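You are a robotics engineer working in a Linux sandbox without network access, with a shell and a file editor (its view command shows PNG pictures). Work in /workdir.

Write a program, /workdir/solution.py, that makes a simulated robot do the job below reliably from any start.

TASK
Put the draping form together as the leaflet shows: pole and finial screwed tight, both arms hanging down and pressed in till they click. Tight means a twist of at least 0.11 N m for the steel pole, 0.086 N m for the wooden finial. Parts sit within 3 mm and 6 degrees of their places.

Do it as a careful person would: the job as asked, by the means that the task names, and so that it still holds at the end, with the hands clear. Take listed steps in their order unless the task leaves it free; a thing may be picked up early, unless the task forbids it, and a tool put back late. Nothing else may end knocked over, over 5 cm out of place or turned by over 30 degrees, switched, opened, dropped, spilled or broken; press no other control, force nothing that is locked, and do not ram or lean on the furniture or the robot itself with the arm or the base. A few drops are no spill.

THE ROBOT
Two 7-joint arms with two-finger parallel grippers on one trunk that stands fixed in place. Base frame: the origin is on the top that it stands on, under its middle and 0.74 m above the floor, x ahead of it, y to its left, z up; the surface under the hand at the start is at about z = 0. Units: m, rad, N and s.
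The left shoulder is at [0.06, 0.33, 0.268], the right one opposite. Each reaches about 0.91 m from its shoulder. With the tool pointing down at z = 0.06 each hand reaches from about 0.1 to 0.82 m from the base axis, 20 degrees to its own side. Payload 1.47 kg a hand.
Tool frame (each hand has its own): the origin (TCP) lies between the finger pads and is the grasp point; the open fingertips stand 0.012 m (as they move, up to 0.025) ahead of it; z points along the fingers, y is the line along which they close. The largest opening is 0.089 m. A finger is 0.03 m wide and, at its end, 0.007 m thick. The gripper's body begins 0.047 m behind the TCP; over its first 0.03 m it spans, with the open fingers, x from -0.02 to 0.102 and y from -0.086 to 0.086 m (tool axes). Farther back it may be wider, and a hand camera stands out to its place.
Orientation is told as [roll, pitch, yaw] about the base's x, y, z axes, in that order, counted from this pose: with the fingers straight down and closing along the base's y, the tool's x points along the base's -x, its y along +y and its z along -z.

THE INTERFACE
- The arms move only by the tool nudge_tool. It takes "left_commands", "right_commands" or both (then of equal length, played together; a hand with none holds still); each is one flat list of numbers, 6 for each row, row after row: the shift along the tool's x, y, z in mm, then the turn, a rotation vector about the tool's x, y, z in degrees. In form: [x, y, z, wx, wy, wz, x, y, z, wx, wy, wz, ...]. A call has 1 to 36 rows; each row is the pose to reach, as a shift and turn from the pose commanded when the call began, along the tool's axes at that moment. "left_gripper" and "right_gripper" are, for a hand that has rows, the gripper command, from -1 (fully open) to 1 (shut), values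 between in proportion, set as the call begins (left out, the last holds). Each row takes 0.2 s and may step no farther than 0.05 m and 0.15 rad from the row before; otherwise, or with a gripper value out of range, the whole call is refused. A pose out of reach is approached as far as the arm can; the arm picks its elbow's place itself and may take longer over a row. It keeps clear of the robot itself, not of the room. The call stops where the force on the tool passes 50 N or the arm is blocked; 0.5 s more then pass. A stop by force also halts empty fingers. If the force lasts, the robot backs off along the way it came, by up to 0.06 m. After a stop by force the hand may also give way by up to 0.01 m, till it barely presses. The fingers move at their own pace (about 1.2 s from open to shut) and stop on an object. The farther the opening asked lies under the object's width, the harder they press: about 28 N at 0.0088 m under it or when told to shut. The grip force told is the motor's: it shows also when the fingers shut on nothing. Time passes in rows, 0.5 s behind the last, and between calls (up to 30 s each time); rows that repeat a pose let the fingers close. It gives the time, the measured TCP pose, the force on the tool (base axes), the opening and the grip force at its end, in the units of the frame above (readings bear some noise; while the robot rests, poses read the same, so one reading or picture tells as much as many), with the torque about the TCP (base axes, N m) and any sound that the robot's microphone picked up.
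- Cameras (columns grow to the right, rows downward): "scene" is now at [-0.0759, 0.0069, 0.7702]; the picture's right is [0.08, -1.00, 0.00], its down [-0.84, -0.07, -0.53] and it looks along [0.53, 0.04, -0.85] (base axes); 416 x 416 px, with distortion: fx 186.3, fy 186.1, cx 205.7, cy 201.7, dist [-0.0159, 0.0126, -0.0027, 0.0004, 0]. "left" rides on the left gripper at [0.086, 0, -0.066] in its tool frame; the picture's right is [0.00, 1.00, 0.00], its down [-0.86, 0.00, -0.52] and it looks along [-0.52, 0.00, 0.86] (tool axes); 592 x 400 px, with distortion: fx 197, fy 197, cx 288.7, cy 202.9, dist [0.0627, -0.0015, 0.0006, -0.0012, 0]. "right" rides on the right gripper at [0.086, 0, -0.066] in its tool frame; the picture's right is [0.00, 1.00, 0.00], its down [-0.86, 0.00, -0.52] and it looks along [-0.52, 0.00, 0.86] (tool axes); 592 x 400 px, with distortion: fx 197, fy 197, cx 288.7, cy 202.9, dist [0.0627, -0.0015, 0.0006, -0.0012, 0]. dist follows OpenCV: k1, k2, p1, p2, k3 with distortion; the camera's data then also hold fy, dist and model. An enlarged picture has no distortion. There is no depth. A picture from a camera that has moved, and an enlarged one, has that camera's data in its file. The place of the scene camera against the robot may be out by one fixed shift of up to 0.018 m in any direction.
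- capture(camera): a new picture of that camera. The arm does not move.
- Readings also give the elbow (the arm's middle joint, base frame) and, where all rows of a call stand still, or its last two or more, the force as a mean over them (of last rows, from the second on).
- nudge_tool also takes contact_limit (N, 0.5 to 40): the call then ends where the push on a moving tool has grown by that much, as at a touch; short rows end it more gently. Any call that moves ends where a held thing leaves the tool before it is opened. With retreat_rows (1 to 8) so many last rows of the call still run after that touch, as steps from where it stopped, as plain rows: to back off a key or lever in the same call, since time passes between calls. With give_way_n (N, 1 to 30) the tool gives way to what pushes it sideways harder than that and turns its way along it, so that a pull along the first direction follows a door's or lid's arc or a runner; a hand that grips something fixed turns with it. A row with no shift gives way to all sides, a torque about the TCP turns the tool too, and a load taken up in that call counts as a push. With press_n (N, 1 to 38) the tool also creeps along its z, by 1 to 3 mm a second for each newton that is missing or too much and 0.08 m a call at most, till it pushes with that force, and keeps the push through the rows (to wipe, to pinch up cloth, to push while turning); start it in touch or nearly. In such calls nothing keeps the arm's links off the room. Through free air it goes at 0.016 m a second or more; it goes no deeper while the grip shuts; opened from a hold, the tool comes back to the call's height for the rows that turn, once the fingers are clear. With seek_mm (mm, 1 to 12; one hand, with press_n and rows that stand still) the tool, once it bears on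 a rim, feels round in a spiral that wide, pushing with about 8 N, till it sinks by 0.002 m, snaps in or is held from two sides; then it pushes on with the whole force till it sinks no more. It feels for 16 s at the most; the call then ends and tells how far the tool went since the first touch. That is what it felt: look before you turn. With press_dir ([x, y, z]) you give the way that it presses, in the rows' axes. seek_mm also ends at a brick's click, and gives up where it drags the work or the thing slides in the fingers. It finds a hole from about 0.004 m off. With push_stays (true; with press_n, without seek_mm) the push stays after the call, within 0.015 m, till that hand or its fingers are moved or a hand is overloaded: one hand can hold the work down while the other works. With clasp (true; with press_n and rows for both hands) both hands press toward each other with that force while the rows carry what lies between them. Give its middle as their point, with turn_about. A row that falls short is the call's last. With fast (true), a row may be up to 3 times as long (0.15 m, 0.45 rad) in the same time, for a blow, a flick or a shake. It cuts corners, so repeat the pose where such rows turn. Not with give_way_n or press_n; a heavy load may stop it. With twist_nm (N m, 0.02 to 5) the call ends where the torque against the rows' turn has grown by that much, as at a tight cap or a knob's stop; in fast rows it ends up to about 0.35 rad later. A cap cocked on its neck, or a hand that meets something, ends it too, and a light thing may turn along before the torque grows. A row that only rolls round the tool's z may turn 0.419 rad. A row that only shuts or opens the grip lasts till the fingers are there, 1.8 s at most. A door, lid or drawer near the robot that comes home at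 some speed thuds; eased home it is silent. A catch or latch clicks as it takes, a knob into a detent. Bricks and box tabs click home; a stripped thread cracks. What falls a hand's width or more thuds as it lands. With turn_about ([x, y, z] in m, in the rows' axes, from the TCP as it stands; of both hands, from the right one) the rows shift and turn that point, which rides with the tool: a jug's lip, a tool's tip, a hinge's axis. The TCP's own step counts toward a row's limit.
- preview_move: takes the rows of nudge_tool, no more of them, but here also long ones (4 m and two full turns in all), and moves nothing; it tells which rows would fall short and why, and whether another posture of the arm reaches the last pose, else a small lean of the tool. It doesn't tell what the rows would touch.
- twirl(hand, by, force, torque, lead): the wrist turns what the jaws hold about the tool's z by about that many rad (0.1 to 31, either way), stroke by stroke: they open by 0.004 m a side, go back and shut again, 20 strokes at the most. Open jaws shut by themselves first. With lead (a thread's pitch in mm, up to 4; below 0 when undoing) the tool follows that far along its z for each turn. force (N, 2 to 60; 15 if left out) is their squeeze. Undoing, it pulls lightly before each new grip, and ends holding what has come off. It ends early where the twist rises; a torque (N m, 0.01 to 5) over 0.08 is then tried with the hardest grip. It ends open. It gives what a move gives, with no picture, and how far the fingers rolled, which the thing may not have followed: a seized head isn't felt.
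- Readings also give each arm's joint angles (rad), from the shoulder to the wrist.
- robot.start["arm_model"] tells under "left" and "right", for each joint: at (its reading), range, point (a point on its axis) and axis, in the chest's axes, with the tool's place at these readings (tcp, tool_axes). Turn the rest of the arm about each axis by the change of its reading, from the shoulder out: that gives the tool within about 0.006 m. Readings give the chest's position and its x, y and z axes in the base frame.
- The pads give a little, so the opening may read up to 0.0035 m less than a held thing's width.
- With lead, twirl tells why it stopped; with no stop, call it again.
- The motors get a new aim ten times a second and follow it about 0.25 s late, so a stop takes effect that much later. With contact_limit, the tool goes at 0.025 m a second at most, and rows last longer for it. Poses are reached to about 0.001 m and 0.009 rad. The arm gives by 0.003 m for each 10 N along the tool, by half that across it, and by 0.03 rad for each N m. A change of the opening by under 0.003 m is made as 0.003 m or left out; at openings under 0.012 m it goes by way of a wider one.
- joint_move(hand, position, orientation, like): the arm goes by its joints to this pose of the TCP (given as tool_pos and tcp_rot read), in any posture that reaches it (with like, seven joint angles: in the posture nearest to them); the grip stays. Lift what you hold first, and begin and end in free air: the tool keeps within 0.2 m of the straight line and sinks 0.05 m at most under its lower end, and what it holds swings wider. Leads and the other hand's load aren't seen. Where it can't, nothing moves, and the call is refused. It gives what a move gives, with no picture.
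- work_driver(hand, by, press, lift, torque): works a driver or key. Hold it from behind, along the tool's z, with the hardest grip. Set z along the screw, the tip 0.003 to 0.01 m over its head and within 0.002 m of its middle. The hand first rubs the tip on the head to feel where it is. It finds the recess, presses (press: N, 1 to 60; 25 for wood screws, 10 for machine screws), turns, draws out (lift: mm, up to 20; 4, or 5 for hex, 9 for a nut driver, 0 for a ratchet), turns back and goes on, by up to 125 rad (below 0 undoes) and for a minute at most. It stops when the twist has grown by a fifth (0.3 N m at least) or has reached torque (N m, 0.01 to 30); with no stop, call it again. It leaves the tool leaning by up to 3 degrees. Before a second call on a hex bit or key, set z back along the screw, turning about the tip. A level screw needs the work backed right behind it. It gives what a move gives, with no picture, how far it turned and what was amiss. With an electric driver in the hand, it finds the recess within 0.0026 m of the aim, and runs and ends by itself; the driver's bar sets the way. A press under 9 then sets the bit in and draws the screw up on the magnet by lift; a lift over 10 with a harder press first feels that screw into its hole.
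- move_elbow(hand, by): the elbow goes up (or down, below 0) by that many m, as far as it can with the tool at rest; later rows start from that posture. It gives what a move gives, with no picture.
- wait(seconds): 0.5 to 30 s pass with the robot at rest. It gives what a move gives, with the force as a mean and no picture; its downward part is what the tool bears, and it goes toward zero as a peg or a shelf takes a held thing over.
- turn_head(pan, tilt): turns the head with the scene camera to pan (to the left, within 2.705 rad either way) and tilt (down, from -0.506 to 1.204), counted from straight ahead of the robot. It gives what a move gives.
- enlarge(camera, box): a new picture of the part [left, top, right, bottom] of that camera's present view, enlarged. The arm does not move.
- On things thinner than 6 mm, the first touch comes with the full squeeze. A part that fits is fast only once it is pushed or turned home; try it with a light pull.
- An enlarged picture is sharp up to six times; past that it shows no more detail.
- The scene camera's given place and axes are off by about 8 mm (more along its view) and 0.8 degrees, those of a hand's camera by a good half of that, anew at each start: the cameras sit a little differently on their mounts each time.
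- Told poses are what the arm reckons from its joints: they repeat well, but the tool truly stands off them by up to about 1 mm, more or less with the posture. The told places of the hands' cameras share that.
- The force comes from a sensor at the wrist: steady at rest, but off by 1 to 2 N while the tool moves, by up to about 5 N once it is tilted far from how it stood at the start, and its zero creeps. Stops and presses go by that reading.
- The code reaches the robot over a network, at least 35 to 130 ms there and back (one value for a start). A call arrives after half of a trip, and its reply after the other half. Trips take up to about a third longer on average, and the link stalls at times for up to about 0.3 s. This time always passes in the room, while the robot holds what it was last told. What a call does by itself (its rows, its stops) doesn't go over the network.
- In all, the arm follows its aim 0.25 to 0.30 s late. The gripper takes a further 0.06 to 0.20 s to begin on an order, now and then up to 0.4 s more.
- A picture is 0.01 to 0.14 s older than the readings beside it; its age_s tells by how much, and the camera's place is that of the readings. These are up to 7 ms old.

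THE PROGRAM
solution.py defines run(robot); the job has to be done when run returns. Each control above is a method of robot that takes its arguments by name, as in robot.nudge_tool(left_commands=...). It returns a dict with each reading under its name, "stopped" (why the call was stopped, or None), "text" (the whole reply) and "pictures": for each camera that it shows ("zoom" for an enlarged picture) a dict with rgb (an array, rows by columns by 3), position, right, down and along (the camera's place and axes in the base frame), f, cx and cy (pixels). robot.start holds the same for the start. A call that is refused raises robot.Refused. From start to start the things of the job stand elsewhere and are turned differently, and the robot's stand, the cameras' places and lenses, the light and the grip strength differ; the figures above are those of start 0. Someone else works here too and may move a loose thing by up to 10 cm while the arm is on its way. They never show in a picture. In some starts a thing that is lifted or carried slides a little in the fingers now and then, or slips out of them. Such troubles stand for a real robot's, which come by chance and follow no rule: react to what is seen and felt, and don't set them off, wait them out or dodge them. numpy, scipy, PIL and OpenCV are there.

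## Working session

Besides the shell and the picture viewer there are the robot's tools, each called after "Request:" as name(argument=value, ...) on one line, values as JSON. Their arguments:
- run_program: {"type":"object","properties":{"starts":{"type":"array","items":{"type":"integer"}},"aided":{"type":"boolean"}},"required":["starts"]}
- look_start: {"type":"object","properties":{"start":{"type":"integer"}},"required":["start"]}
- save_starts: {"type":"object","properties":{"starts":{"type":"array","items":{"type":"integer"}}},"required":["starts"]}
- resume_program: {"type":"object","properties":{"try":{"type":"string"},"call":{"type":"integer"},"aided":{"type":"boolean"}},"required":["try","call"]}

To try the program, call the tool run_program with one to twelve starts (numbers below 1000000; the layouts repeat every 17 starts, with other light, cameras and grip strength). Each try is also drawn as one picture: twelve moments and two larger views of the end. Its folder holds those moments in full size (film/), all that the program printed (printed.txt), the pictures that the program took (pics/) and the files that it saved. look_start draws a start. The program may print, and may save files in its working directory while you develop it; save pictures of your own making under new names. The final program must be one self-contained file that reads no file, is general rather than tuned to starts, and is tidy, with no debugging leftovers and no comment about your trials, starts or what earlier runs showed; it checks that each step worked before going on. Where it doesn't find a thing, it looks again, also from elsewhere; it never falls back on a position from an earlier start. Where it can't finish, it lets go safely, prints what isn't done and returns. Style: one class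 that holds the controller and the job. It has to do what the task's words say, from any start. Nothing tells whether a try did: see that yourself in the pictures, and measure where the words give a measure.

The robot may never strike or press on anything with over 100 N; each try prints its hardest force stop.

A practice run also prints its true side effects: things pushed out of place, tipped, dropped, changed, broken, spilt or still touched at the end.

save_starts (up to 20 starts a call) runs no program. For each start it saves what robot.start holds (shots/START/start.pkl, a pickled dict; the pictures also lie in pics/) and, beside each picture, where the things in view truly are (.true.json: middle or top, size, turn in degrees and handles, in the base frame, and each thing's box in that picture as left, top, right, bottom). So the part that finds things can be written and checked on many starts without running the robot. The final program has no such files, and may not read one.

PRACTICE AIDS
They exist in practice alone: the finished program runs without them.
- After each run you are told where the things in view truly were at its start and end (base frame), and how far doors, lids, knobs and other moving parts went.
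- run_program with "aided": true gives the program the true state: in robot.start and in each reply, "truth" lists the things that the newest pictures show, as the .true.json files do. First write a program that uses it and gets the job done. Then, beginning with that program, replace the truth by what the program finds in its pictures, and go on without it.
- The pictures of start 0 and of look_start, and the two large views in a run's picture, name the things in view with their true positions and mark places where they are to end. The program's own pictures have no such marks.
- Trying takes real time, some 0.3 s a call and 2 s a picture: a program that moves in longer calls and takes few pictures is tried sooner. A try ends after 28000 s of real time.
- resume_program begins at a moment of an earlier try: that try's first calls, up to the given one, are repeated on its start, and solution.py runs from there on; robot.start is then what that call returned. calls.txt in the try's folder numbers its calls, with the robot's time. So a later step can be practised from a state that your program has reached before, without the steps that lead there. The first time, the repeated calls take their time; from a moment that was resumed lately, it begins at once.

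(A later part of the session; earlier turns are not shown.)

```bash
cd /workdir; cat src/40_handling.py
```

```text
    # ---- Taking and setting down ----

    def holder(self, name):
        return next((hand for hand in HANDS if self.held[hand] and self.held[hand][0] == name), None)

    def park(self, hand, avoid=None):
        """Takes a hand up to its own side, clear of any balls to avoid; a load is kept as level as it is."""
        spots = np.array([(.2, .56, .5), (.27, .5, .5), (.33, .42, .52), (.3, .33, .56), (.05, .64, .5), (-.12, .6, .5)])
        spots[:, 1] *= np.sign(self.arms[hand].points[0, 1])
        situation = self.situation(hand)
        if avoid is not None:
            situation.other = np.vstack([situation.other[0], avoid[0]]), np.r_[situation.other[1], avoid[1] + 0.01]
        if (np.linalg.norm(self.tool(hand)[:3, 3] - spots, axis=1).min() > 0.01
                or self.room(situation, self.joints(hand)[None])[0] < -0.005):
            attitude = shift(-self.tool(hand)[:3, 3]) @ self.tool(hand) if self.held[hand] else FINGERS_DOWN
            tracks = [[shift(spot) @ turn(Z * angle) @ attitude] for spot in spots for angle in AROUND[::3]]
            if self.go_to_best(hand, tracks, [situation], np.repeat(np.arange(len(spots)), 8)) is None and avoid is not None:
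                self.park(hand)

    def descents(self, hand, tools, top, touching, **changes):
        """Tracks that come straight down to these tool poses from a height, and their situations."""
        heights = np.linspace(top, 0, int(top / 0.05) + 2)
        close = self.situation(hand, touching=(*touching, 'table'), **changes)
        return (np.array([[shift(0, 0, height) @ tool for height in heights] for tool in tools]),
                [self.situation(hand, **changes)] + [close] * (len(heights) - 1))

    def pick_plan(self, hand, name, grip, **changes):
        return self.descents(hand, self.things[name] @ grip.tools, self.lift(name), [name],
                             opening=grip.width + PLAY, load=None, **changes)

    def lift(self, name):
        """How far a thing has to be lifted to come free; a cage that has fallen round the pole has to clear its tip."""
        return 0.25 if name == 'cage' and np.linalg.norm((self.things[name] - self.things['foot'])[:2, 3]) < 0.065 else 0.075

    def pick_options(self, name, grips, **changes):
        """The hands and grips that can take a thing, each with its cost, the cheapest first."""
        options = [(grip.penalty + self.rate(hand, *self.pick_plan(hand, name, grip, other=None, **changes))[1].min(), hand, grip)
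                   for hand in HANDS for grip in grips]
        return sorted((option for option in options if np.isfinite(option[0])), key=lambda option: option[0])

    def seat(self, name):
        """Where a part of the stack belongs."""
        base, height, _ = SEATS[name]
        return self.things[base] @ shift(0, 0, height)

    def seat_plan(self, hand, name, hold, turns=AROUND, **changes):
        """Tracks that lower a part, held at the pose hold in the tool frame, onto its seat."""
        tools = [self.seat(name) @ turn(Z * angle) @ inverse(hold) for angle in turns]
        top = SEATS[name][2] + (0.09 if name == 'cage' else 0.035)
        return self.descents(hand, tools, top, self.form, load=(name, hold), things={name: None}, **changes)

    def choose_grip(self, name, grips, onward):
        """The hand and the grip that can best take a thing and go on by the plan that onward makes for them, or None."""
        best, choice = np.inf, None
        for cost, hand, grip in self.pick_options(name, grips)[:24]:
            if cost < best - 0.5:
                cost += self.rate(hand, *onward(hand, inverse(grip.tools[0]), opening=grip.width + PLAY, other=None))[1].min()
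                self.note('  option', name, hand, cost)
                if cost < best:
                    best, choice = cost, (hand, grip)
        return choice

    def bed(self, name):
        """A loose thing's pose; for an arm, a level one at its middle that does not roll with it."""
        if not name.startswith('arm'):
            return self.things[name]
        limb = self.things[name] @ LIMB
        return shift(place(limb, -0.075 * Z)) @ turn(Z * bearing(limb[:3, 2]))

    def straddle(self, hand, name, grip):
        """Puts the open fingers round a thing, after a last look at it."""
        self.set_opening(hand, grip.width + PLAY)
        index = self.approach(hand, *self.pick_plan(hand, name, grip))
        if index is None:
            raise Setback(f'the {name} is out of reach')
        views, grasp = [], inverse(self.bed(name)) @ self.things[name] @ grip.tools[index]
        for height in (0.075, 0.035):
            self.glide(hand, shift(0, 0, height) @ self.bed(name) @ grasp, rest=1)
            views.append(self.zoom(hand, place(self.things[name], self.kind(name).points), 0.014))
            if not self.refit(name, views):
                raise Setback(f'the {name} is not where it was')
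        goal = self.bed(name) @ grasp
        self.glide(hand, shift(0, 0, 0.03) @ goal)
        self.glide(hand, goal, step=0.005, rest=1, contact_limit=5)
        if self.tool(hand)[2, 3] > goal[2, 3] + 0.002:
            self.shunned[hand].append(self.joints(hand))
            raise Setback(f'the fingers were held up on their way to the {name}')
        self.steer(hand, (0, 0, 0), goal[:3, 3], 0.8 * MM)

    def clasp(self, hand, name, pose, width, excess=0.0055):
        """Shuts the fingers on a thing of about this width, which then is the hand's load."""
        self.set_opening(hand, 0)
        self.note('closed', name, self.opening(hand), self.now[hand + '_finger_force'], self.force(hand))
        if not -0.0055 < self.opening(hand) - width < excess:
            raise Setback(f'the fingers did not close on the {name} as they should')
        self.held[hand], self.girths[hand] = (name, inverse(self.tool(hand)) @ pose), self.opening(hand)

    def take(self, hand, name, grip):
        lift = self.lift(name)
        self.straddle(hand, name, grip)
        self.clasp(hand, name, self.things[name], grip.width)
        self.things[name] = None
        self.slide(hand, lift * Z, step=0.01, rest=1)
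        self.look_at_load(hand)

    def refit(self, name, views):
        """Corrects a thing's pose by close pictures; tells whether they show it there."""
        spread = {'finial': (5, 5, 1, 3, 3, 8), 'pole': (5, 5, 1, 0, 0, 2)}.get(
            name, (5, 5, .2, 0, 0, 4 * (self.kind(name).period > 0)))
        pose = self.things[name]
        guess = self.polish(views, self.loose_guess(name, pose) if name.startswith('arm') else self.guess(name, pose, spread))
        self.note('close look', name, guess.score, guess.worst, guess.count, (guess.pose - self.things[name])[:3, 3] / MM)
        if guess.worst > 0.42:
            self.things[name] = guess.pose
        return guess.worst > 0.42

    def load_pose(self, hand):
        return self.tool(hand) @ self.held[hand][1]

    def load_guess(self, hand, hold=None):
        """A guess for a load; it is free in the ways in which it can shift between the pads."""
        name, hold = self.held[hand][0], self.held[hand][1] if hold is None else hold
        if name.startswith('arm'):
            along = place(inverse(hold @ LIMB), (0, 0, .012))[2]
            return self.guess(name, hold, (1.5, 1, 1.5, 1.5, 1.5, 5), hand=hand, pivot=hold @ LIMB @ shift(0, 0, along))
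        if name == 'finial':
            return self.guess(name, hold, (1.5, .5, 1.5, 5, 2, 0), hand=hand, pivot=frame(place(hold, .023 * Z), hold[:3, 2], Y))
        return self.guess(name, hold, (2, .7, 2, .5, 2, .5), hand=hand, pivot=shift(0, 0, .012))

    def slips(self, hand, slides, swings):
        """Guesses for a load that has slid down by these ways and swung between the pads by these angles."""
        name, hold = self.held[hand]
        pivot, down = self.load_guess(hand).pivot, unit(-self.tool(hand)[2, :3] * (1, 0, 1))
        axis, swivels = Y @ pivot[:3, :3], (0, -12, 12) if name == 'finial' else [0]
        return [self.load_guess(hand, shift(down * slide) @ pivot @ turn(axis * swing * DEG) @ turn(X * swivel * DEG)
                                @ inverse(pivot) @ hold) for slide in slides for swing in swings for swivel in swivels]

    def look_at_load(self, hand):
        """Measures how the load sits in the fingers; it may have slid or swung between them."""
        name, hold = self.held[hand]
        kind = self.kind(name)
        load = self.best_fit([self.zoom(hand, place(self.load_pose(hand), kind.points), 0.014)], self.slips(hand, (0, .004), [0]))
        if load.score < (0.8 if name == 'finial' else 0.6):
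            wide = self.zoom(hand, place(self.load_pose(hand), kind.points), 0.014 + 0.5 * kind.radius)
            rival = self.best_fit([wide], self.slips(hand, (0, .008), range(-48, 49, 8 if kind.radius > 0.04 else 16)))
            self.fit([self.zoom(hand, place(self.tool(hand) @ rival.pose, kind.points), 0.014)], [rival])
            load = rival if rival.score > load.score + 0.08 else load
        self.note('load', name, load.score, load.count, (load.pose - hold)[:3, 3] / MM, rotation_vector(load.pose @ inverse(hold)) / DEG)
        if load.score < 0.3:
            raise Setback(f'the {name} cannot be seen in the fingers')
        self.held[hand] = name, load.pose

    def form_guess(self, spread):
        """All that is put together so far, as one thing to be fitted."""
        return self.joint_guess({name: self.things[name] for name in self.form}, spread)

    def move_form(self, foot):
        change = foot @ inverse(self.things['foot'])
        self.things.update({name: change @ self.things[name] for name in self.form})

    def form_points(self):
        return np.concatenate([place(self.things[name], self.kind(name).points) for name in self.form])

    def look_at_form(self, hand):
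        form = self.form_guess((4, 4, .2, 0, 0, 0))
        self.fit([self.zoom(hand, self.form_points())], [form], (30, 20, 14, 8, 4, 2.5))
        self.note('form', form.score, form.count, (form.pose - self.things['foot'])[:3, 3] / MM)
        if form.score < 0.4:
            raise Setback('the form is not where it was')
        self.move_form(form.pose)

    def line_up(self, hand, views):
        """Measures the load and what it goes on in the same pictures."""
        name, hold = self.held[hand]
        on_torso = 'torso' in self.form
        load = self.load_guess(hand)
        base = self.upper_guess((1, 1, .5, 1, 1, 3)) if on_torso else self.form_guess((1.5, 1.5, .3, 0, 0, 0))
        self.fit(views[:1], [base], (30, 20, 14, 8))
        self.fit(views, [load, base], (20, 14, 8, 4, 2.5))
        self.note('line up', name, load.score, load.count, (load.pose - hold)[:3, 3] / MM, base.score, base.count, (base.pose - self.things[base.names[0]])[:3, 3] / MM)
        if min(base.score, load.score) < 0.3:
            raise Setback(f'the {name} cannot be lined up with the form')
        self.held[hand] = name, load.pose
        (self.move_upper if on_torso else self.move_form)(base.pose)

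    def gap(self, hand):
        """How high the load is over its seat."""
        return self.load_pose(hand)[2, 3] - self.seat(self.held[hand][0])[2, 3]

    def mouth(self, hand):
        """The point of the load that meets the pole or the stud first, in the load's own frame."""
        return Z * (0.062 if self.held[hand][0] == 'cage' else 0)

    def upright(self, hand, spot):
        """The tool's pose that has the load standing upright at a spot."""
        return frame(spot, Z, self.load_pose(hand)[:3, 1]) @ inverse(self.held[hand][1])

    def hover(self, hand, height, aside=np.zeros(3)):
        """Brings the load upright over its seat, at this height."""
        name, hold = self.held[hand]
        target = place(self.seat(name), height * Z) + aside
        self.glide(hand, self.upright(hand, target), step=0.01, rest=1)
        self.steer(hand, place(hold, self.mouth(hand)), target + self.mouth(hand))

    def lower(self, hand, height, aside):
        """Lowers the load along its seat's axis to this height over the seat; tells whether it was held up."""
        name, mouth = self.held[hand][0], self.mouth(hand)
        way = place(self.seat(name), mouth + height * Z) + aside - place(self.load_pose(hand), mouth)
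        way[:2] *= 0.7
        stopped = self.slide(hand, way, step=0.003, rest=2, contact_limit=7)['stopped']
        return bool(stopped) or self.gap(hand) > height + 0.0015

    def feel_down(self, hand, low, play):
        """Lowers the load to within the play of a height. It eases away from what presses on it sideways,
        and where it is held up it tries a little to each side."""
        unloaded, aside, centre, misses = self.force(hand), np.zeros(3), np.zeros(3), 0
        phase, deepest = self.random.uniform(0, 2 * np.pi), self.gap(hand)
        for _ in range(30):
            height = max(self.gap(hand) - 0.02, low)
            held_up = self.lower(hand, height, aside)
            push = (self.force(hand) - unloaded) * (1, 1, 0)
            self.note('lowered', self.held[hand][0], held_up, self.gap(hand) / MM, self.force(hand) - unloaded, aside[:2] / MM, (self.load_pose(hand) - self.seat(self.held[hand][0]))[:2, 3] / MM)
            if self.gap(hand) < low + play and (held_up or height == low):
                return
            if self.gap(hand) < deepest - 0.004:
                deepest, centre, misses = self.gap(hand), aside, 0
            if np.linalg.norm(push) > 1.5:
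                aside = aside + unit(push) * (0.3 + 0.15 * np.linalg.norm(push)) * MM
            elif held_up and misses < 6:
                aside, misses = centre + 2.2 * MM * heading(phase + AROUND[[0, 12, 4, 16, 8, 20]][misses]), misses + 1
                self.slide(hand, 2 * MM * Z)
                self.hover(hand, self.gap(hand), aside)
            elif held_up:
                break
        raise Setback(f'the {self.held[hand][0]} did not go down on to its seat')

    def let_go(self, hand, rise):
        name = self.held[hand][0]
        self.things[name], self.held[hand] = self.load_pose(hand), None
        self.set_opening(hand, self.opening(hand) + PLAY + 0.002)
        self.slide(hand, rise * Z, rest=1)

    def resting(self, name, pose, spot):
        """The thing turned as in this pose, lying on the table with its middle over a spot."""
        kind = self.kind(name)
        return shift(*(spot[:2] - place(pose, kind.middle)[:2]), -place(pose, kind.points)[:, 2].min()) @ pose

    def fallen(self, name, pose):
        """Where to look first for a thing that was lost at this pose."""
        kind = self.kind(name)
        rest = max(kind.rests, key=lambda rest: rest[2, :3] @ pose[2, :3])
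        return self.resting(name, turn(Z * (bearing(pose[:3, 0]) - bearing(rest[:3, 0]))) @ rest, place(pose, kind.middle))

    def free_spots(self, name, start, count=6):
        """Places on the table with much room round them, also once the form stands; the nearer to the start the better."""
        spots = np.array([(x, y, 0.02) for x in np.arange(.18, .62, .03) for y in np.arange(-.42, .43, .03)])
        scenery = self.scenery({name: None, 'outline': self.things['foot']})
        tall = self.distances(spots + 0.12 * Z, scenery)[:, scenery.names != 'table'].min(axis=1)
        low = self.distances(spots, scenery)[:, scenery.names != 'table'].min(axis=1)
        bases = np.min([np.linalg.norm((spots - arm.points[0])[:, :2], axis=1) for arm in self.arms.values()], axis=0)
        ways = np.linalg.norm((spots - start)[:, :2], axis=1)
        merit = np.minimum(low, 0.12) + np.minimum(tall, 0.16) + np.minimum(bases, 0.3) - 0.1 * ways
        merit -= 0.5 * np.maximum(np.linalg.norm(spots - self.things['foot'][:3, 3], axis=1) - 0.27, 0)
        merit[(low < 0.045) | (ways < 0.06) | ~self.on_table(spots, 0.14)] = -np.inf
        chosen = []
        while len(chosen) < count and np.isfinite(merit.max()):
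            chosen.append(spots[merit.argmax()])
            merit[np.linalg.norm(spots - chosen[-1], axis=1) < 0.09] = -np.inf
        return chosen

    @staticmethod
    def above_table(tool, width):
        """Whether the corners of the pads stay off the table."""
        corners = [(x, y * (width / 2 + 0.007), fingertip_reach(width)) for x in (-.015, .015) for y in (-1, 1)]
        return place(tool, corners)[:, 2].min() > 1.4 * MM

    def landing_plan(self, hand, name, hold, rests, spots, **changes):
        """Tracks that set a load down on one of the spots, in one of the attitudes of rests."""
        if not self.kind(name).period:
            hold = frame(hold[:3, 3], hold[:3, 2], Y)
        rests = [rest for rest in rests if self.above_table(self.resting(name, rest, Z) @ inverse(hold), changes['opening'])]
        tools = [self.resting(name, turn(Z * angle) @ rest, spot) @ inverse(hold)
                 for rest in rests for spot in spots for angle in AROUND[::2]]
        tracks, situations = self.descents(hand, tools, 0.06, [], load=(name, hold), things={name: None}, **changes)
        return tracks.reshape(-1, len(situations), 4, 4), situations

    def put_down(self, hand, rests):
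        """Sets the load down on a free spot, in one of the attitudes of rests; the more upright the better."""
        name, hold = self.held[hand]
        kind = self.kind(name)
        tracks, situations = self.landing_plan(hand, name, hold, rests, self.free_spots(name, self.load_pose(hand)[:3, 3]),
                                               opening=self.opening(hand) + PLAY)
        index = self.approach(hand, tracks, situations, 4 * np.arccos(np.clip(tracks[:, -1, 2] @ hold[:, 2], -1, 1)))
        if index is None:
            raise Setback(f'no place was found for the {name}')
        self.glide(hand, shift(0, 0, 0.02) @ tracks[index][-1], rest=1)
        self.look_at_load(hand)
        if self.load_pose(hand)[2, 2] > 0.9:
            self.glide(hand, self.upright(hand, self.load_pose(hand)[:3, 3]), rest=1)
        self.slide(hand, -Z * (place(self.load_pose(hand), kind.points)[:, 2].min() + 0.5 * MM),
                   step=0.003, rest=1, contact_limit=4)
        self.note('set down', name, place(self.load_pose(hand), kind.points)[:, 2].min() / MM, self.force(hand), self.load_pose(hand)[:3, 2])
        self.let_go(hand, 0.06)
        if not self.refit(name, [self.zoom(hand, place(self.things[name], kind.points), 0.014)]):
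            self.inspect(name)

    def relocate(self, name, grips, rests):
        """Moves a thing to a free spot, into one of the attitudes of rests; tells whether any of the grips allowed that."""
        spots = self.free_spots(name, self.things[name][:3, 3])
        lying = self.resting(name, self.things[name], Z)
        choice = self.choose_grip(name, [grip for grip in grips if self.above_table(lying @ grip.tools[0], grip.width)],
                                  lambda hand, hold, **changes: self.landing_plan(hand, name, hold, rests, spots, **changes))
        if choice is not None:
            self.take(choice[0], name, choice[1])
            self.put_down(choice[0], rests)
        return choice is not None

    def side_grips(self, name, leans, change=0, depth=None):
        """Grips across a part that lies on its side, for a hand that then tips it up by the change, in degrees."""
        pose, (height, width, usual) = self.things[name], TIPPING[name]
        level = shift(place(pose, height * Z)) @ turn(Z * bearing(pose[:3, 2]))
        ends_low = abs(change - angle_between(pose[:3, 2], Z) / DEG) > 15
        grips = []
        for lean in leans:
            aside = np.clip((abs(lean) - abs(lean - change) * ends_low) / 50, -1, 1) * 0.006
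            penalty = abs(lean - change / 2 * (name == 'finial')) / 30
            grips += [grip(0, width, usual if depth is None else depth, side * (lean + 1e-3), offset, [np.pi * (side < 0)],
                           penalty + 150 * abs(offset - aside), at=inverse(pose) @ level)
                      for side in (1, -1) for offset in (aside, -0.01, 0.01)]
        return grips

    def rake_out(self, name):
        """Straddles a part above its middle, clear of what lies beside it, and rolls it across the table into the open."""
        middle, scenery = place(self.things[name], self.kind(name).middle), self.scenery({name: None})
        ways = np.outer((0.04, -0.04), unit(np.cross(self.things[name][:3, 2], Z)))
        rooms = self.distances(middle + ways[:, None] * np.array([.25, .5, 1])[:, None], scenery)
        way = ways[rooms[..., scenery.names != 'table'].min(axis=2).sum(axis=1).argmax()]
        choice = self.choose_grip(name, self.side_grips(name, [0], depth=-0.0035), lambda hand, hold, **changes: self.descents(
            hand, [shift(way) @ self.things[name] @ inverse(hold)], 0.06, [name], load=None, **changes))
        if choice is not None:
            self.straddle(choice[0], name, choice[1])
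            self.slide(choice[0], way, step=0.005, rest=3, contact_limit=5)
            self.slide(choice[0], 0.075 * Z, rest=1)
            self.things[name] = shift(0.8 * way) @ self.things[name]
            self.inspect(name)
        return choice is not None

    def turn_over(self, name):
        """Picks up a disc that lies upside down and passes it to the other hand, which sets it down the right way up."""
        picking, taking = TURNOVERS[name]
        for _, giver, _ in self.pick_options(name, [picking])[:1]:
            self.take(giver, name, picking)
            hold = self.held[giver][1]
            self.held[giver] = name, frame(hold[:3, 3], hold[:3, 2], Y)
            self.hand_over(giver, taking)
            self.put_down(OTHER[giver], tipped(0))

    def stand_up(self, name):
        """Tips a part that lies on its side upright, in as many regrasps as that takes; tells whether it stands."""
        tilts = [angle_between(rest[:3, 2], Z) / DEG for rest in self.kind(name).rests]
        for _ in range(6):
            tilt = angle_between(self.things[name][:3, 2], Z) / DEG
            self.note('tilt', name, tilt)
            if tilt < 15 or name not in TIPPING:
                break
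            if tilt > 165 and name in TURNOVERS:
                self.turn_over(name)
                continue
            goal, now = max(other for other in tilts if other < tilt - 15), min(tilts, key=lambda other: abs(other - tilt))
            if not (self.relocate(name, self.side_grips(name, range(0, 61, 10), tilt - goal), tipped(goal, -goal)[:1 + (goal > 0)])
                    or self.relocate(name, self.side_grips(name, range(-45, 46, 15)), tipped(now, -now))
                    or self.rake_out(name)):
                break
        return self.things[name][2, 2] > 0.96
```

```bash
cd /workdir; cat src/60_job.py src/80_run.py
```

```text
    # ---- The stack ----

    def grips(self, name):
        return self.arm_grips(name) if name.startswith('arm') else GRIPS[name]

    def awkward(self, name):
        """Whether a part could hardly be taken as it lies, once all before it are put together."""
        if name == 'finial' and self.things[name][2, 2] < 0.96:
            return True
        later = {**dict.fromkeys(ORDER[:ORDER.index(name)]), 'outline': self.things['foot']}
        return not any(cost < 5 for cost, _, _ in self.pick_options(name, self.grips(name), things=later)[:1])

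    def make_room(self):
        """While the form is still low, stands the finial up and moves the parts that would later be out of reach."""
        for name in ('finial', 'plate', 'arm 1', 'arm 2'):
            if self.holder(name):
                self.put_down(self.holder(name), self.any_rest(name))
            if self.things[name] is not None and self.awkward(name):
                self.inspect(name)
                if name == 'finial':
                    self.stand_up(name)
                if (name.startswith('arm') or self.things[name][2, 2] > 0.96) and self.awkward(name):
                    self.bring_near(name)

    def bring_near(self, name):
        grips = self.grips(name) + (self.arm_grips(name, (-.045, -.03, -.015, -.135)) if name.startswith('arm') else [])
        self.relocate(name, grips, [shift(-self.things[name][:3, 3]) @ self.things[name]])

    def any_rest(self, name):
        """All attitudes in which a load may be set down."""
        rests = list(self.kind(name).rests)
        if name.startswith('arm'):
            return [turn(X * angle) @ rests[0] for angle in AROUND[::2]]
        return rests + [inverse(rest) for rest in rests[1:]] if name in TIPPING else rests[:1]

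    def fetch(self, name):
        """Takes a part of the stack, unless a hand has it already, and carries it over its seat.

        Gives the hand, or None if the part has dropped on to its seat by itself."""
        hand = self.holder(name)
        if hand is not None and self.load_pose(hand)[2, 2] < 0.9:
            self.put_down(hand, self.any_rest(name))
            hand = None
        if hand is None:
            self.inspect(name)
            error = inverse(self.seat(name)) @ self.things[name]
            if name not in THREADS and np.linalg.norm(error[:3, 3]) < 0.004 and error[2, 2] > 0.98:
                return None
            if not self.stand_up(name):
                raise Setback(f'the {name} could not be stood up')
            choice = self.choose_grip(name, GRIPS[name], lambda hand, hold, **changes: self.seat_plan(
                hand, name, hold, AROUND[::2], **changes))
            if choice is None:
                self.bring_near(name)
                raise Setback(f'the {name} was out of reach')
            hand, grip = choice
            self.take(hand, name, grip)
            self.mark(name + '_taken')
        if self.approach(hand, *self.seat_plan(hand, name, self.held[hand][1])) is None:
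            raise Setback(f'the {name} cannot be brought to its seat')
        self.rest(hand)
        self.look_at_load(hand)
        return hand

    def thread_on(self, hand, play):
        """Lines the load up with its seat and lowers it; it has to come within this play of the seat."""
        name = self.held[hand][0]
        entry = SEATS[name][2]
        for height in (self.gap(hand), entry + 0.008):
            self.hover(hand, height)
            tip = place(self.seat(name), entry * Z + self.mouth(hand))
            base = place(self.things['torso'], PARTS['torso'].points) if 'torso' in self.form else self.form_points()
            self.line_up(hand, [self.zoom(hand, base), self.zoom(hand, [tip, self.load_pose(hand)[:3, 3]], 0.03)])
        self.hover(hand, entry + 0.004)
        if name == 'ring':
            self.feel_down(hand, POLE_SHOULDER + 0.008, 0.002)
            self.line_up(hand, [self.zoom(hand, self.form_points())])
            self.hover(hand, POLE_SHOULDER + 0.004)
        self.feel_down(hand, -0.002, play + 0.002)

    def settle(self, name):
        """Counts a part as being on its seat."""
        self.things[name] = frame(self.seat(name)[:3, 3], self.seat(name)[:3, 2], self.things[name][:3, 1])
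        self.form.append(name)

    def stack(self, name):
        hand = self.fetch(name)
        if hand is not None:
            self.thread_on(hand, 0.006)
            self.let_go(hand, SEATS[name][2] + 0.03 if name in ('ring', 'cage') else 0.07)
        self.settle(name)

    def true_up(self, hand):
        """Catches the thread of a load that sits askew in the fingers, and takes it anew along its axis."""
        name, hold = self.held[hand]
        if angle_between(hold[:3, 2], -Z) < 2 * DEG and abs(hold[0, 3]) < 0.002:
            return
        axis = shift(self.load_pose(hand)[:3, 3])
        for _ in range(4):
            self.glide(hand, axis @ turn(-Z * 0.2) @ inverse(axis) @ self.aims[hand])
        pose = frame(self.load_pose(hand)[:3, 3], Z, self.tool(hand)[:3, 1])
        grasp = pose @ GRIPS[name][0].tools[0]
        self.set_opening(hand, GRIPS[name][0].width + PLAY)
        self.glide(hand, grasp, step=0.005, rest=1)
        self.steer(hand, (0, 0, 0), grasp[:3, 3])
        self.held[hand] = name, inverse(self.tool(hand)) @ pose
        self.note('trued up', angle_between(hold[:3, 2], -Z) / DEG, hold[:3, 3] / MM)

    def twirl(self, hand, pitch):
        """Turns what is between the fingers along its thread, backward if the pitch is below zero.

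        Gives how far along the thread that was, and whether it ended early."""
        reply = self.call('twirl', hand=hand, by=31 * np.sign(pitch), force=60, torque=0.07 if pitch > 0 else 0.4, lead=pitch)
        self.aims[hand] = self.tool(hand)
        self.note('twirl', reply['stopped'], reply['fingers rolled'], self.gap(hand) / MM if self.held[hand] else None)
        return abs(reply['fingers rolled'] * pitch) * MM / (2 * np.pi), bool(reply['stopped'])

    def screw_down(self, hand, pitch):
        """Turns the load down its thread till it is snug, and lets go of it; if it jams early, it is taken off again."""
        name, way = self.held[hand][0], 0
        self.true_up(hand)
        for _ in range(6):
            advance, snug = self.twirl(hand, pitch)
            way += advance
            if snug and (way > 0.8 * THREADS[name] or self.gap(hand) < 0.0025):
                self.things[name], self.held[hand] = self.load_pose(hand), None
                return self.settle(name)
            if snug and advance < 0.1 * MM:
                break
        for _ in range(4):
            if self.twirl(hand, -pitch)[1]:
                break
        self.set_opening(hand, 0)
        raise Setback(f'the {name} did not take its thread')

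    def screw_pole(self):
        if 'pole' not in self.form:
            hand = self.fetch('pole')
            self.thread_on(hand, 0.007)
            self.screw_down(hand, 1.25)
            self.set_opening(hand, 0.032)
            self.slide(hand, 0.07 * Z, rest=1)
            self.look_at_form(hand)

    def tighten_pole(self):
        """Takes the pole by its collar and swings the hand round it till the twist is well over what is asked."""
        axis = shift(self.things['pole'][:3, 3])
        swings = [axis @ turn(-Z * angle) @ inverse(axis) for angle in (0, 0.3, 0.6)]
        grasps = np.concatenate([self.things['pole'] @ grip.tools for grip in GRIPS['collar']])
        away = [unit(grasp[:3, 2] * (-1, -1, 0)) * 0.05 + 0.04 * Z for grasp in grasps]
        tracks = [[shift(back) @ grasp, shift(back / 3) @ grasp] + [swing @ grasp for swing in swings]
                  + [swings[-1] @ shift(back) @ grasp] for grasp, back in zip(grasps, away)]

        def situations(hand, **changes):
            return [self.situation(hand, .047, **changes)] + [self.situation(hand, .047, touching=self.form, **changes)] * 5

        hand = min(HANDS, key=lambda hand: self.rate(hand, tracks, situations(hand, other=None))[1].min())
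        self.set_opening(hand, 0.047)
        index = self.approach(hand, tracks, situations(hand))
        if index is None:
            raise Setback('the collar of the pole is out of reach')
        self.glide(hand, tracks[index][1], rest=1)
        before = self.things['foot']
        self.look_at_form(hand)
        axis = shift(self.things['pole'][:3, 3])
        grasp = self.things['foot'] @ inverse(before) @ grasps[index]
        self.glide(hand, grasp, step=0.005, rest=1, contact_limit=6)
        self.steer(hand, (0, 0, 0), grasp[:3, 3])
        twists, unloaded = [0.0, 0.0], self.twist_about(hand, axis[:3, 3])
        self.set_opening(hand, 0)
        while len(twists) < 17 and min(twists[-2:]) < 0.15:
            self.glide(hand, axis @ turn(-Z * 0.04) @ inverse(axis) @ self.aims[hand], rest=1)
            twists.append(self.twist_about(hand, axis[:3, 3]) - unloaded)
        self.note('collar', index, np.array(twists), self.force(hand))
        self.set_opening(hand, 0.047)
        self.slide(hand, unit(self.tool(hand)[:3, 2] * (-1, -1, 0)) * 0.05 + 0.04 * Z)
        if sorted(twists)[-2] < 0.135:
            raise Setback('the pole did not get tight')

    def twist_about(self, hand, point):
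        """The torque on the tool about an upright axis through a point."""
        return (self.now[hand + '_torque'] + np.cross(self.tool(hand)[:3, 3] - point, self.force(hand)))[2]

    def hold_plan(self, hand, grips, **changes):
        """Tracks that bring the fingers straight on to the torso, and their situations."""
        torso = changes.get('things', self.things)['torso']
        tools = np.concatenate([torso @ grip.tools for grip in grips])
        opening = (grips[0].width + PLAY) * (grips[0].width > 0)
        close = self.situation(hand, opening, None, self.form, **changes)
        return (np.array([[tool @ shift(0, 0, -back) for back in (0.075, 0.035, 0)] for tool in tools]),
                [self.situation(hand, opening, None, **changes), close, close])

    @staticmethod
    def penalties(grips):
        return np.concatenate([np.full(len(grip.tools), grip.penalty) for grip in grips])

    def spun(self, angle):
        """Where the torso and all that it carries would be after a spin about the pole."""
        change = self.things['torso'] @ turn(Z * angle) @ inverse(self.things['torso'])
        return {name: change @ self.things[name] for name in self.form[self.form.index('torso'):]}

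    def upper_guess(self, spread, angle=0.0):
        """The torso and all that it carries, as one thing to be fitted; it rocks and spins on the tip of the pole."""
        upper = self.joint_guess(self.spun(angle), spread)
        upper.pivot = shift(place(upper.pose, SEATS['torso'][2] * Z))
        return upper

    def move_upper(self, torso):
        change = torso @ inverse(self.things['torso'])
        self.things.update({name: change @ pose for name, pose in self.spun(0).items()})

    def look_at_torso(self, hand):
        """Finds how the torso stands and how far it has spun on the pole."""
        view = self.zoom(hand, place(self.things['torso'], PARTS['torso'].points), 0.015)
        upper = self.best_fit([view], [self.upper_guess((1.5, 1.5, .5, 1.2, 1.2, 6), angle * DEG)
                                       for angle in sorted(range(-84, 90, 12), key=abs)], (30, 20, 14, 8, 4, 2.5))
        self.note('upper', upper.score, upper.count, (upper.pose - self.things['torso'])[:3, 3] / MM, rotation_vector(upper.pose @ inverse(self.things['torso'])) / DEG)
        if upper.score < 0.35:
            raise Setback('the torso is not where it was')
        self.move_upper(upper.pose)

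    def hold_torso(self, hand):
        """Takes the torso by the neck, with the jaws closing along the line of the shoulders."""
        grips = GRIPS['neck']
        self.set_opening(hand, grips[0].width + PLAY)
        tracks, situations = self.hold_plan(hand, grips)
        index = self.go_to_best(hand, tracks, situations, self.penalties(grips))
        if index is None:
            raise Setback('the torso cannot be held')
        grasp = inverse(self.things['torso']) @ tracks[index][-1]
        self.glide(hand, tracks[index][0], rest=1)
        self.look_at_torso(hand)
        goal = self.things['torso'] @ grasp
        if angle_between(goal[:3, 1], tracks[index][-1][:3, 1]) > 15 * DEG:
            raise Setback('the torso has spun')
        self.glide(hand, goal @ shift(0, 0, -0.04))
        reply = self.glide(hand, goal, step=0.005, rest=1, contact_limit=4)
        self.steer(hand, (0, 0, 0), goal[:3, 3])
        before = self.force(hand)
        self.set_opening(hand, 0)
        self.note('holding', index, reply['stopped'], self.opening(hand), self.force(hand) - before)

    def bar_shoulder(self, hand, drop):
        """Puts the shut fingers in the way of the torso's shoulder, so that it cannot spin on the pole
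        when the other hand, having come down by the drop, turns the finial."""
        self.set_opening(hand, 0)
        tracks, situations = self.hold_plan(hand, GRIPS['stop'], other=self.swept_balls(OTHER[hand], drop))
        index = self.go_to_best(hand, tracks, situations)
        if index is None:
            raise Setback('the torso cannot be kept from spinning')
        self.glide(hand, tracks[index][1])
        reply = self.glide(hand, tracks[index][2], step=0.005, contact_limit=3)
        self.note('bar', index, reply['stopped'])

    def release_torso(self, hand):
        self.set_opening(hand, self.opening(hand) + PLAY)
        self.glide(hand, self.aims[hand] @ shift(0, 0, -0.075))

    def swept_balls(self, hand, drop):
        """The balls of an arm whose hand spins about its axis, this far below where it is."""
        balls = self.hand_balls(0.036)[0]
        balls = np.vstack([np.c_[place(shift(0, 0, drop) @ turn(Z * angle), balls[:, :3]), balls[:, 3]] for angle in AROUND[::2]])
        return self.standing_balls(hand, balls=balls)

    def reach_finial(self, angle):
        """Puts the open fingers of a hand round the finial on the torso, with room to turn by an angle; gives the hand."""
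        tools = self.things['finial'] @ GRIPS['finial'][0].tools
        tracks = np.array([[shift(0, 0, .05) @ tool] + [tool @ turn(-Z * angle * share) for share in np.linspace(0, 1, 6)]
                           + [shift(0, 0, .05) @ tool @ turn(-Z * angle)] for tool in tools])

        def situations(hand, **changes):
            close = self.situation(hand, .049, None, self.form, **changes)
            return [self.situation(hand, .049, None, **changes)] + [close] * 7

        hand = min((hand for hand in HANDS if self.held[hand] is None),
                   key=lambda hand: self.rate(hand, tracks, situations(hand, other=None))[1].min())
        self.set_opening(hand, .049)
        index = self.approach(hand, tracks, situations(hand))
        if index is None:
            raise Setback('the finial is out of reach')
        before = self.things['finial']
        self.glide(hand, tracks[index][0], rest=1)
        self.look_at_torso(hand)
        grasp = shift((self.things['finial'] - before)[:3, 3]) @ tracks[index][1]
        self.glide(hand, grasp, step=0.005, rest=1, contact_limit=4)
        self.steer(hand, (0, 0, 0), grasp[:3, 3])
        return hand

    def leave_finial(self, hand):
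        self.set_opening(hand, 0.049)
        self.slide(hand, 0.05 * Z, rest=1)
        self.look_at_torso(hand)

    def screw_finial(self):
        if 'finial' in self.form:
            hand = self.reach_finial(-1.0)
            self.bar_shoulder(OTHER[hand], 0)
            self.twirl(hand, 1.0)
        else:
            hand = self.fetch('finial')
            self.bar_shoulder(OTHER[hand], self.gap(hand))
            self.look_at_load(hand)
            self.thread_on(hand, 0.007)
            self.mark('finial_on')
            self.screw_down(hand, 1.0)
        twist = self.tighten_finial(hand)
        self.leave_finial(hand)
        self.back_off(OTHER[hand])
        if twist < 0.115:
            raise Setback('the finial did not get tight')

    def tighten_finial(self, hand):
        """Turns the snug finial on in small steps till the twist is well over what is asked; gives the twist."""
        self.glide(hand, self.aims[hand] @ turn(-Z * 0.9), rest=1)
        twists, unloaded = [0.0, 0.0], self.now[hand + '_torque'][2]
        self.set_opening(hand, 0)
        while len(twists) < 24 and min(twists[-2:]) < 0.135:
            self.glide(hand, self.aims[hand] @ turn(Z * 0.04), rest=1)
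            twists.append(self.now[hand + '_torque'][2] - unloaded)
        self.note('finial twists', np.array(twists))
        return sorted(twists)[-2]

    # ---- The whole of it ----

    def back_off(self, hand):
        """Opens fingers that are shut on something they do not carry, and goes back to where the close work began."""
        self.aims[hand] = self.tool(hand)
        if self.held[hand] is None and self.opening(hand) > 0.003 and self.now[hand + '_finger_force'] > 5:
            self.set_opening(hand, self.opening(hand) + PLAY)
        way = (self.berths[hand] - self.tool(hand))[:3, 3]
        if np.linalg.norm(way) > 0.003 and self.room(self.situation(hand), self.joints(hand)[None])[0] < 0:
            self.slide(hand, way, step=0.01, contact_limit=10)

    def empty_hands(self):
        for hand in HANDS:
            if self.held[hand]:
                self.put_down(hand, self.any_rest(self.held[hand][0]))

    def persist(self, label, step, attempts=14):
        """Tries a step till it works, each time after a new look round; tells whether it did."""
        self.shunned = {hand: [] for hand in HANDS}
        for attempt in range(attempts):
            try:
                if attempt:
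                    for hand in HANDS:
                        self.back_off(hand)
                if attempt % 4 == 2:
                    self.hand_back()
                if attempt % 2 == 0:
                    self.empty_hands()
                if step != self.survey:
                    self.refresh()
                step()
                return True
            except Setback as setback:
                print(f'{label}: {setback}')
                self.note('SETBACK', label, setback)
                self.mark(f'setback_{self.stage}_{attempt}')
        return False

    def work(self, first=0):
        steps = [('finding the parts', self.survey), ('making room', self.make_room),
                 ('screwing the pole on', self.screw_pole), ('tightening the pole', self.tighten_pole),
                 ('the pincushion', lambda: self.stack('ring')), ('the cage', lambda: self.stack('cage')),
                 ('making room', self.make_room), ('the torso', lambda: self.stack('torso')),
                 ('the neck plate', lambda: self.stack('plate')), ('the finial', self.screw_finial),
                 ('the first arm', lambda: self.mount_arm('arm 1', SOCKETS[0])),
                 ('the second arm', lambda: self.mount_arm('arm 2', SOCKETS[1]))]
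        for index, (label, step) in list(enumerate(steps))[first:]:
            self.stage = index
            if not self.persist(label, step) and step != self.make_room:
                print('Not done: ' + ', '.join(label for label, _ in steps[index:]))
                break
            self.mark(f'step{index}')
        else:
            print('The draping form is put together.')
        self.withdraw()

    def withdraw(self):
        """Lets go of everything and takes both hands clear."""
        for action in (lambda: [self.back_off(hand) for hand in HANDS], self.empty_hands, self.empty_hands,
                       lambda: [self.park(hand) for hand in HANDS]):
            try:
                action()
            except Setback as setback:
                print(f'withdrawing: {setback}')
```

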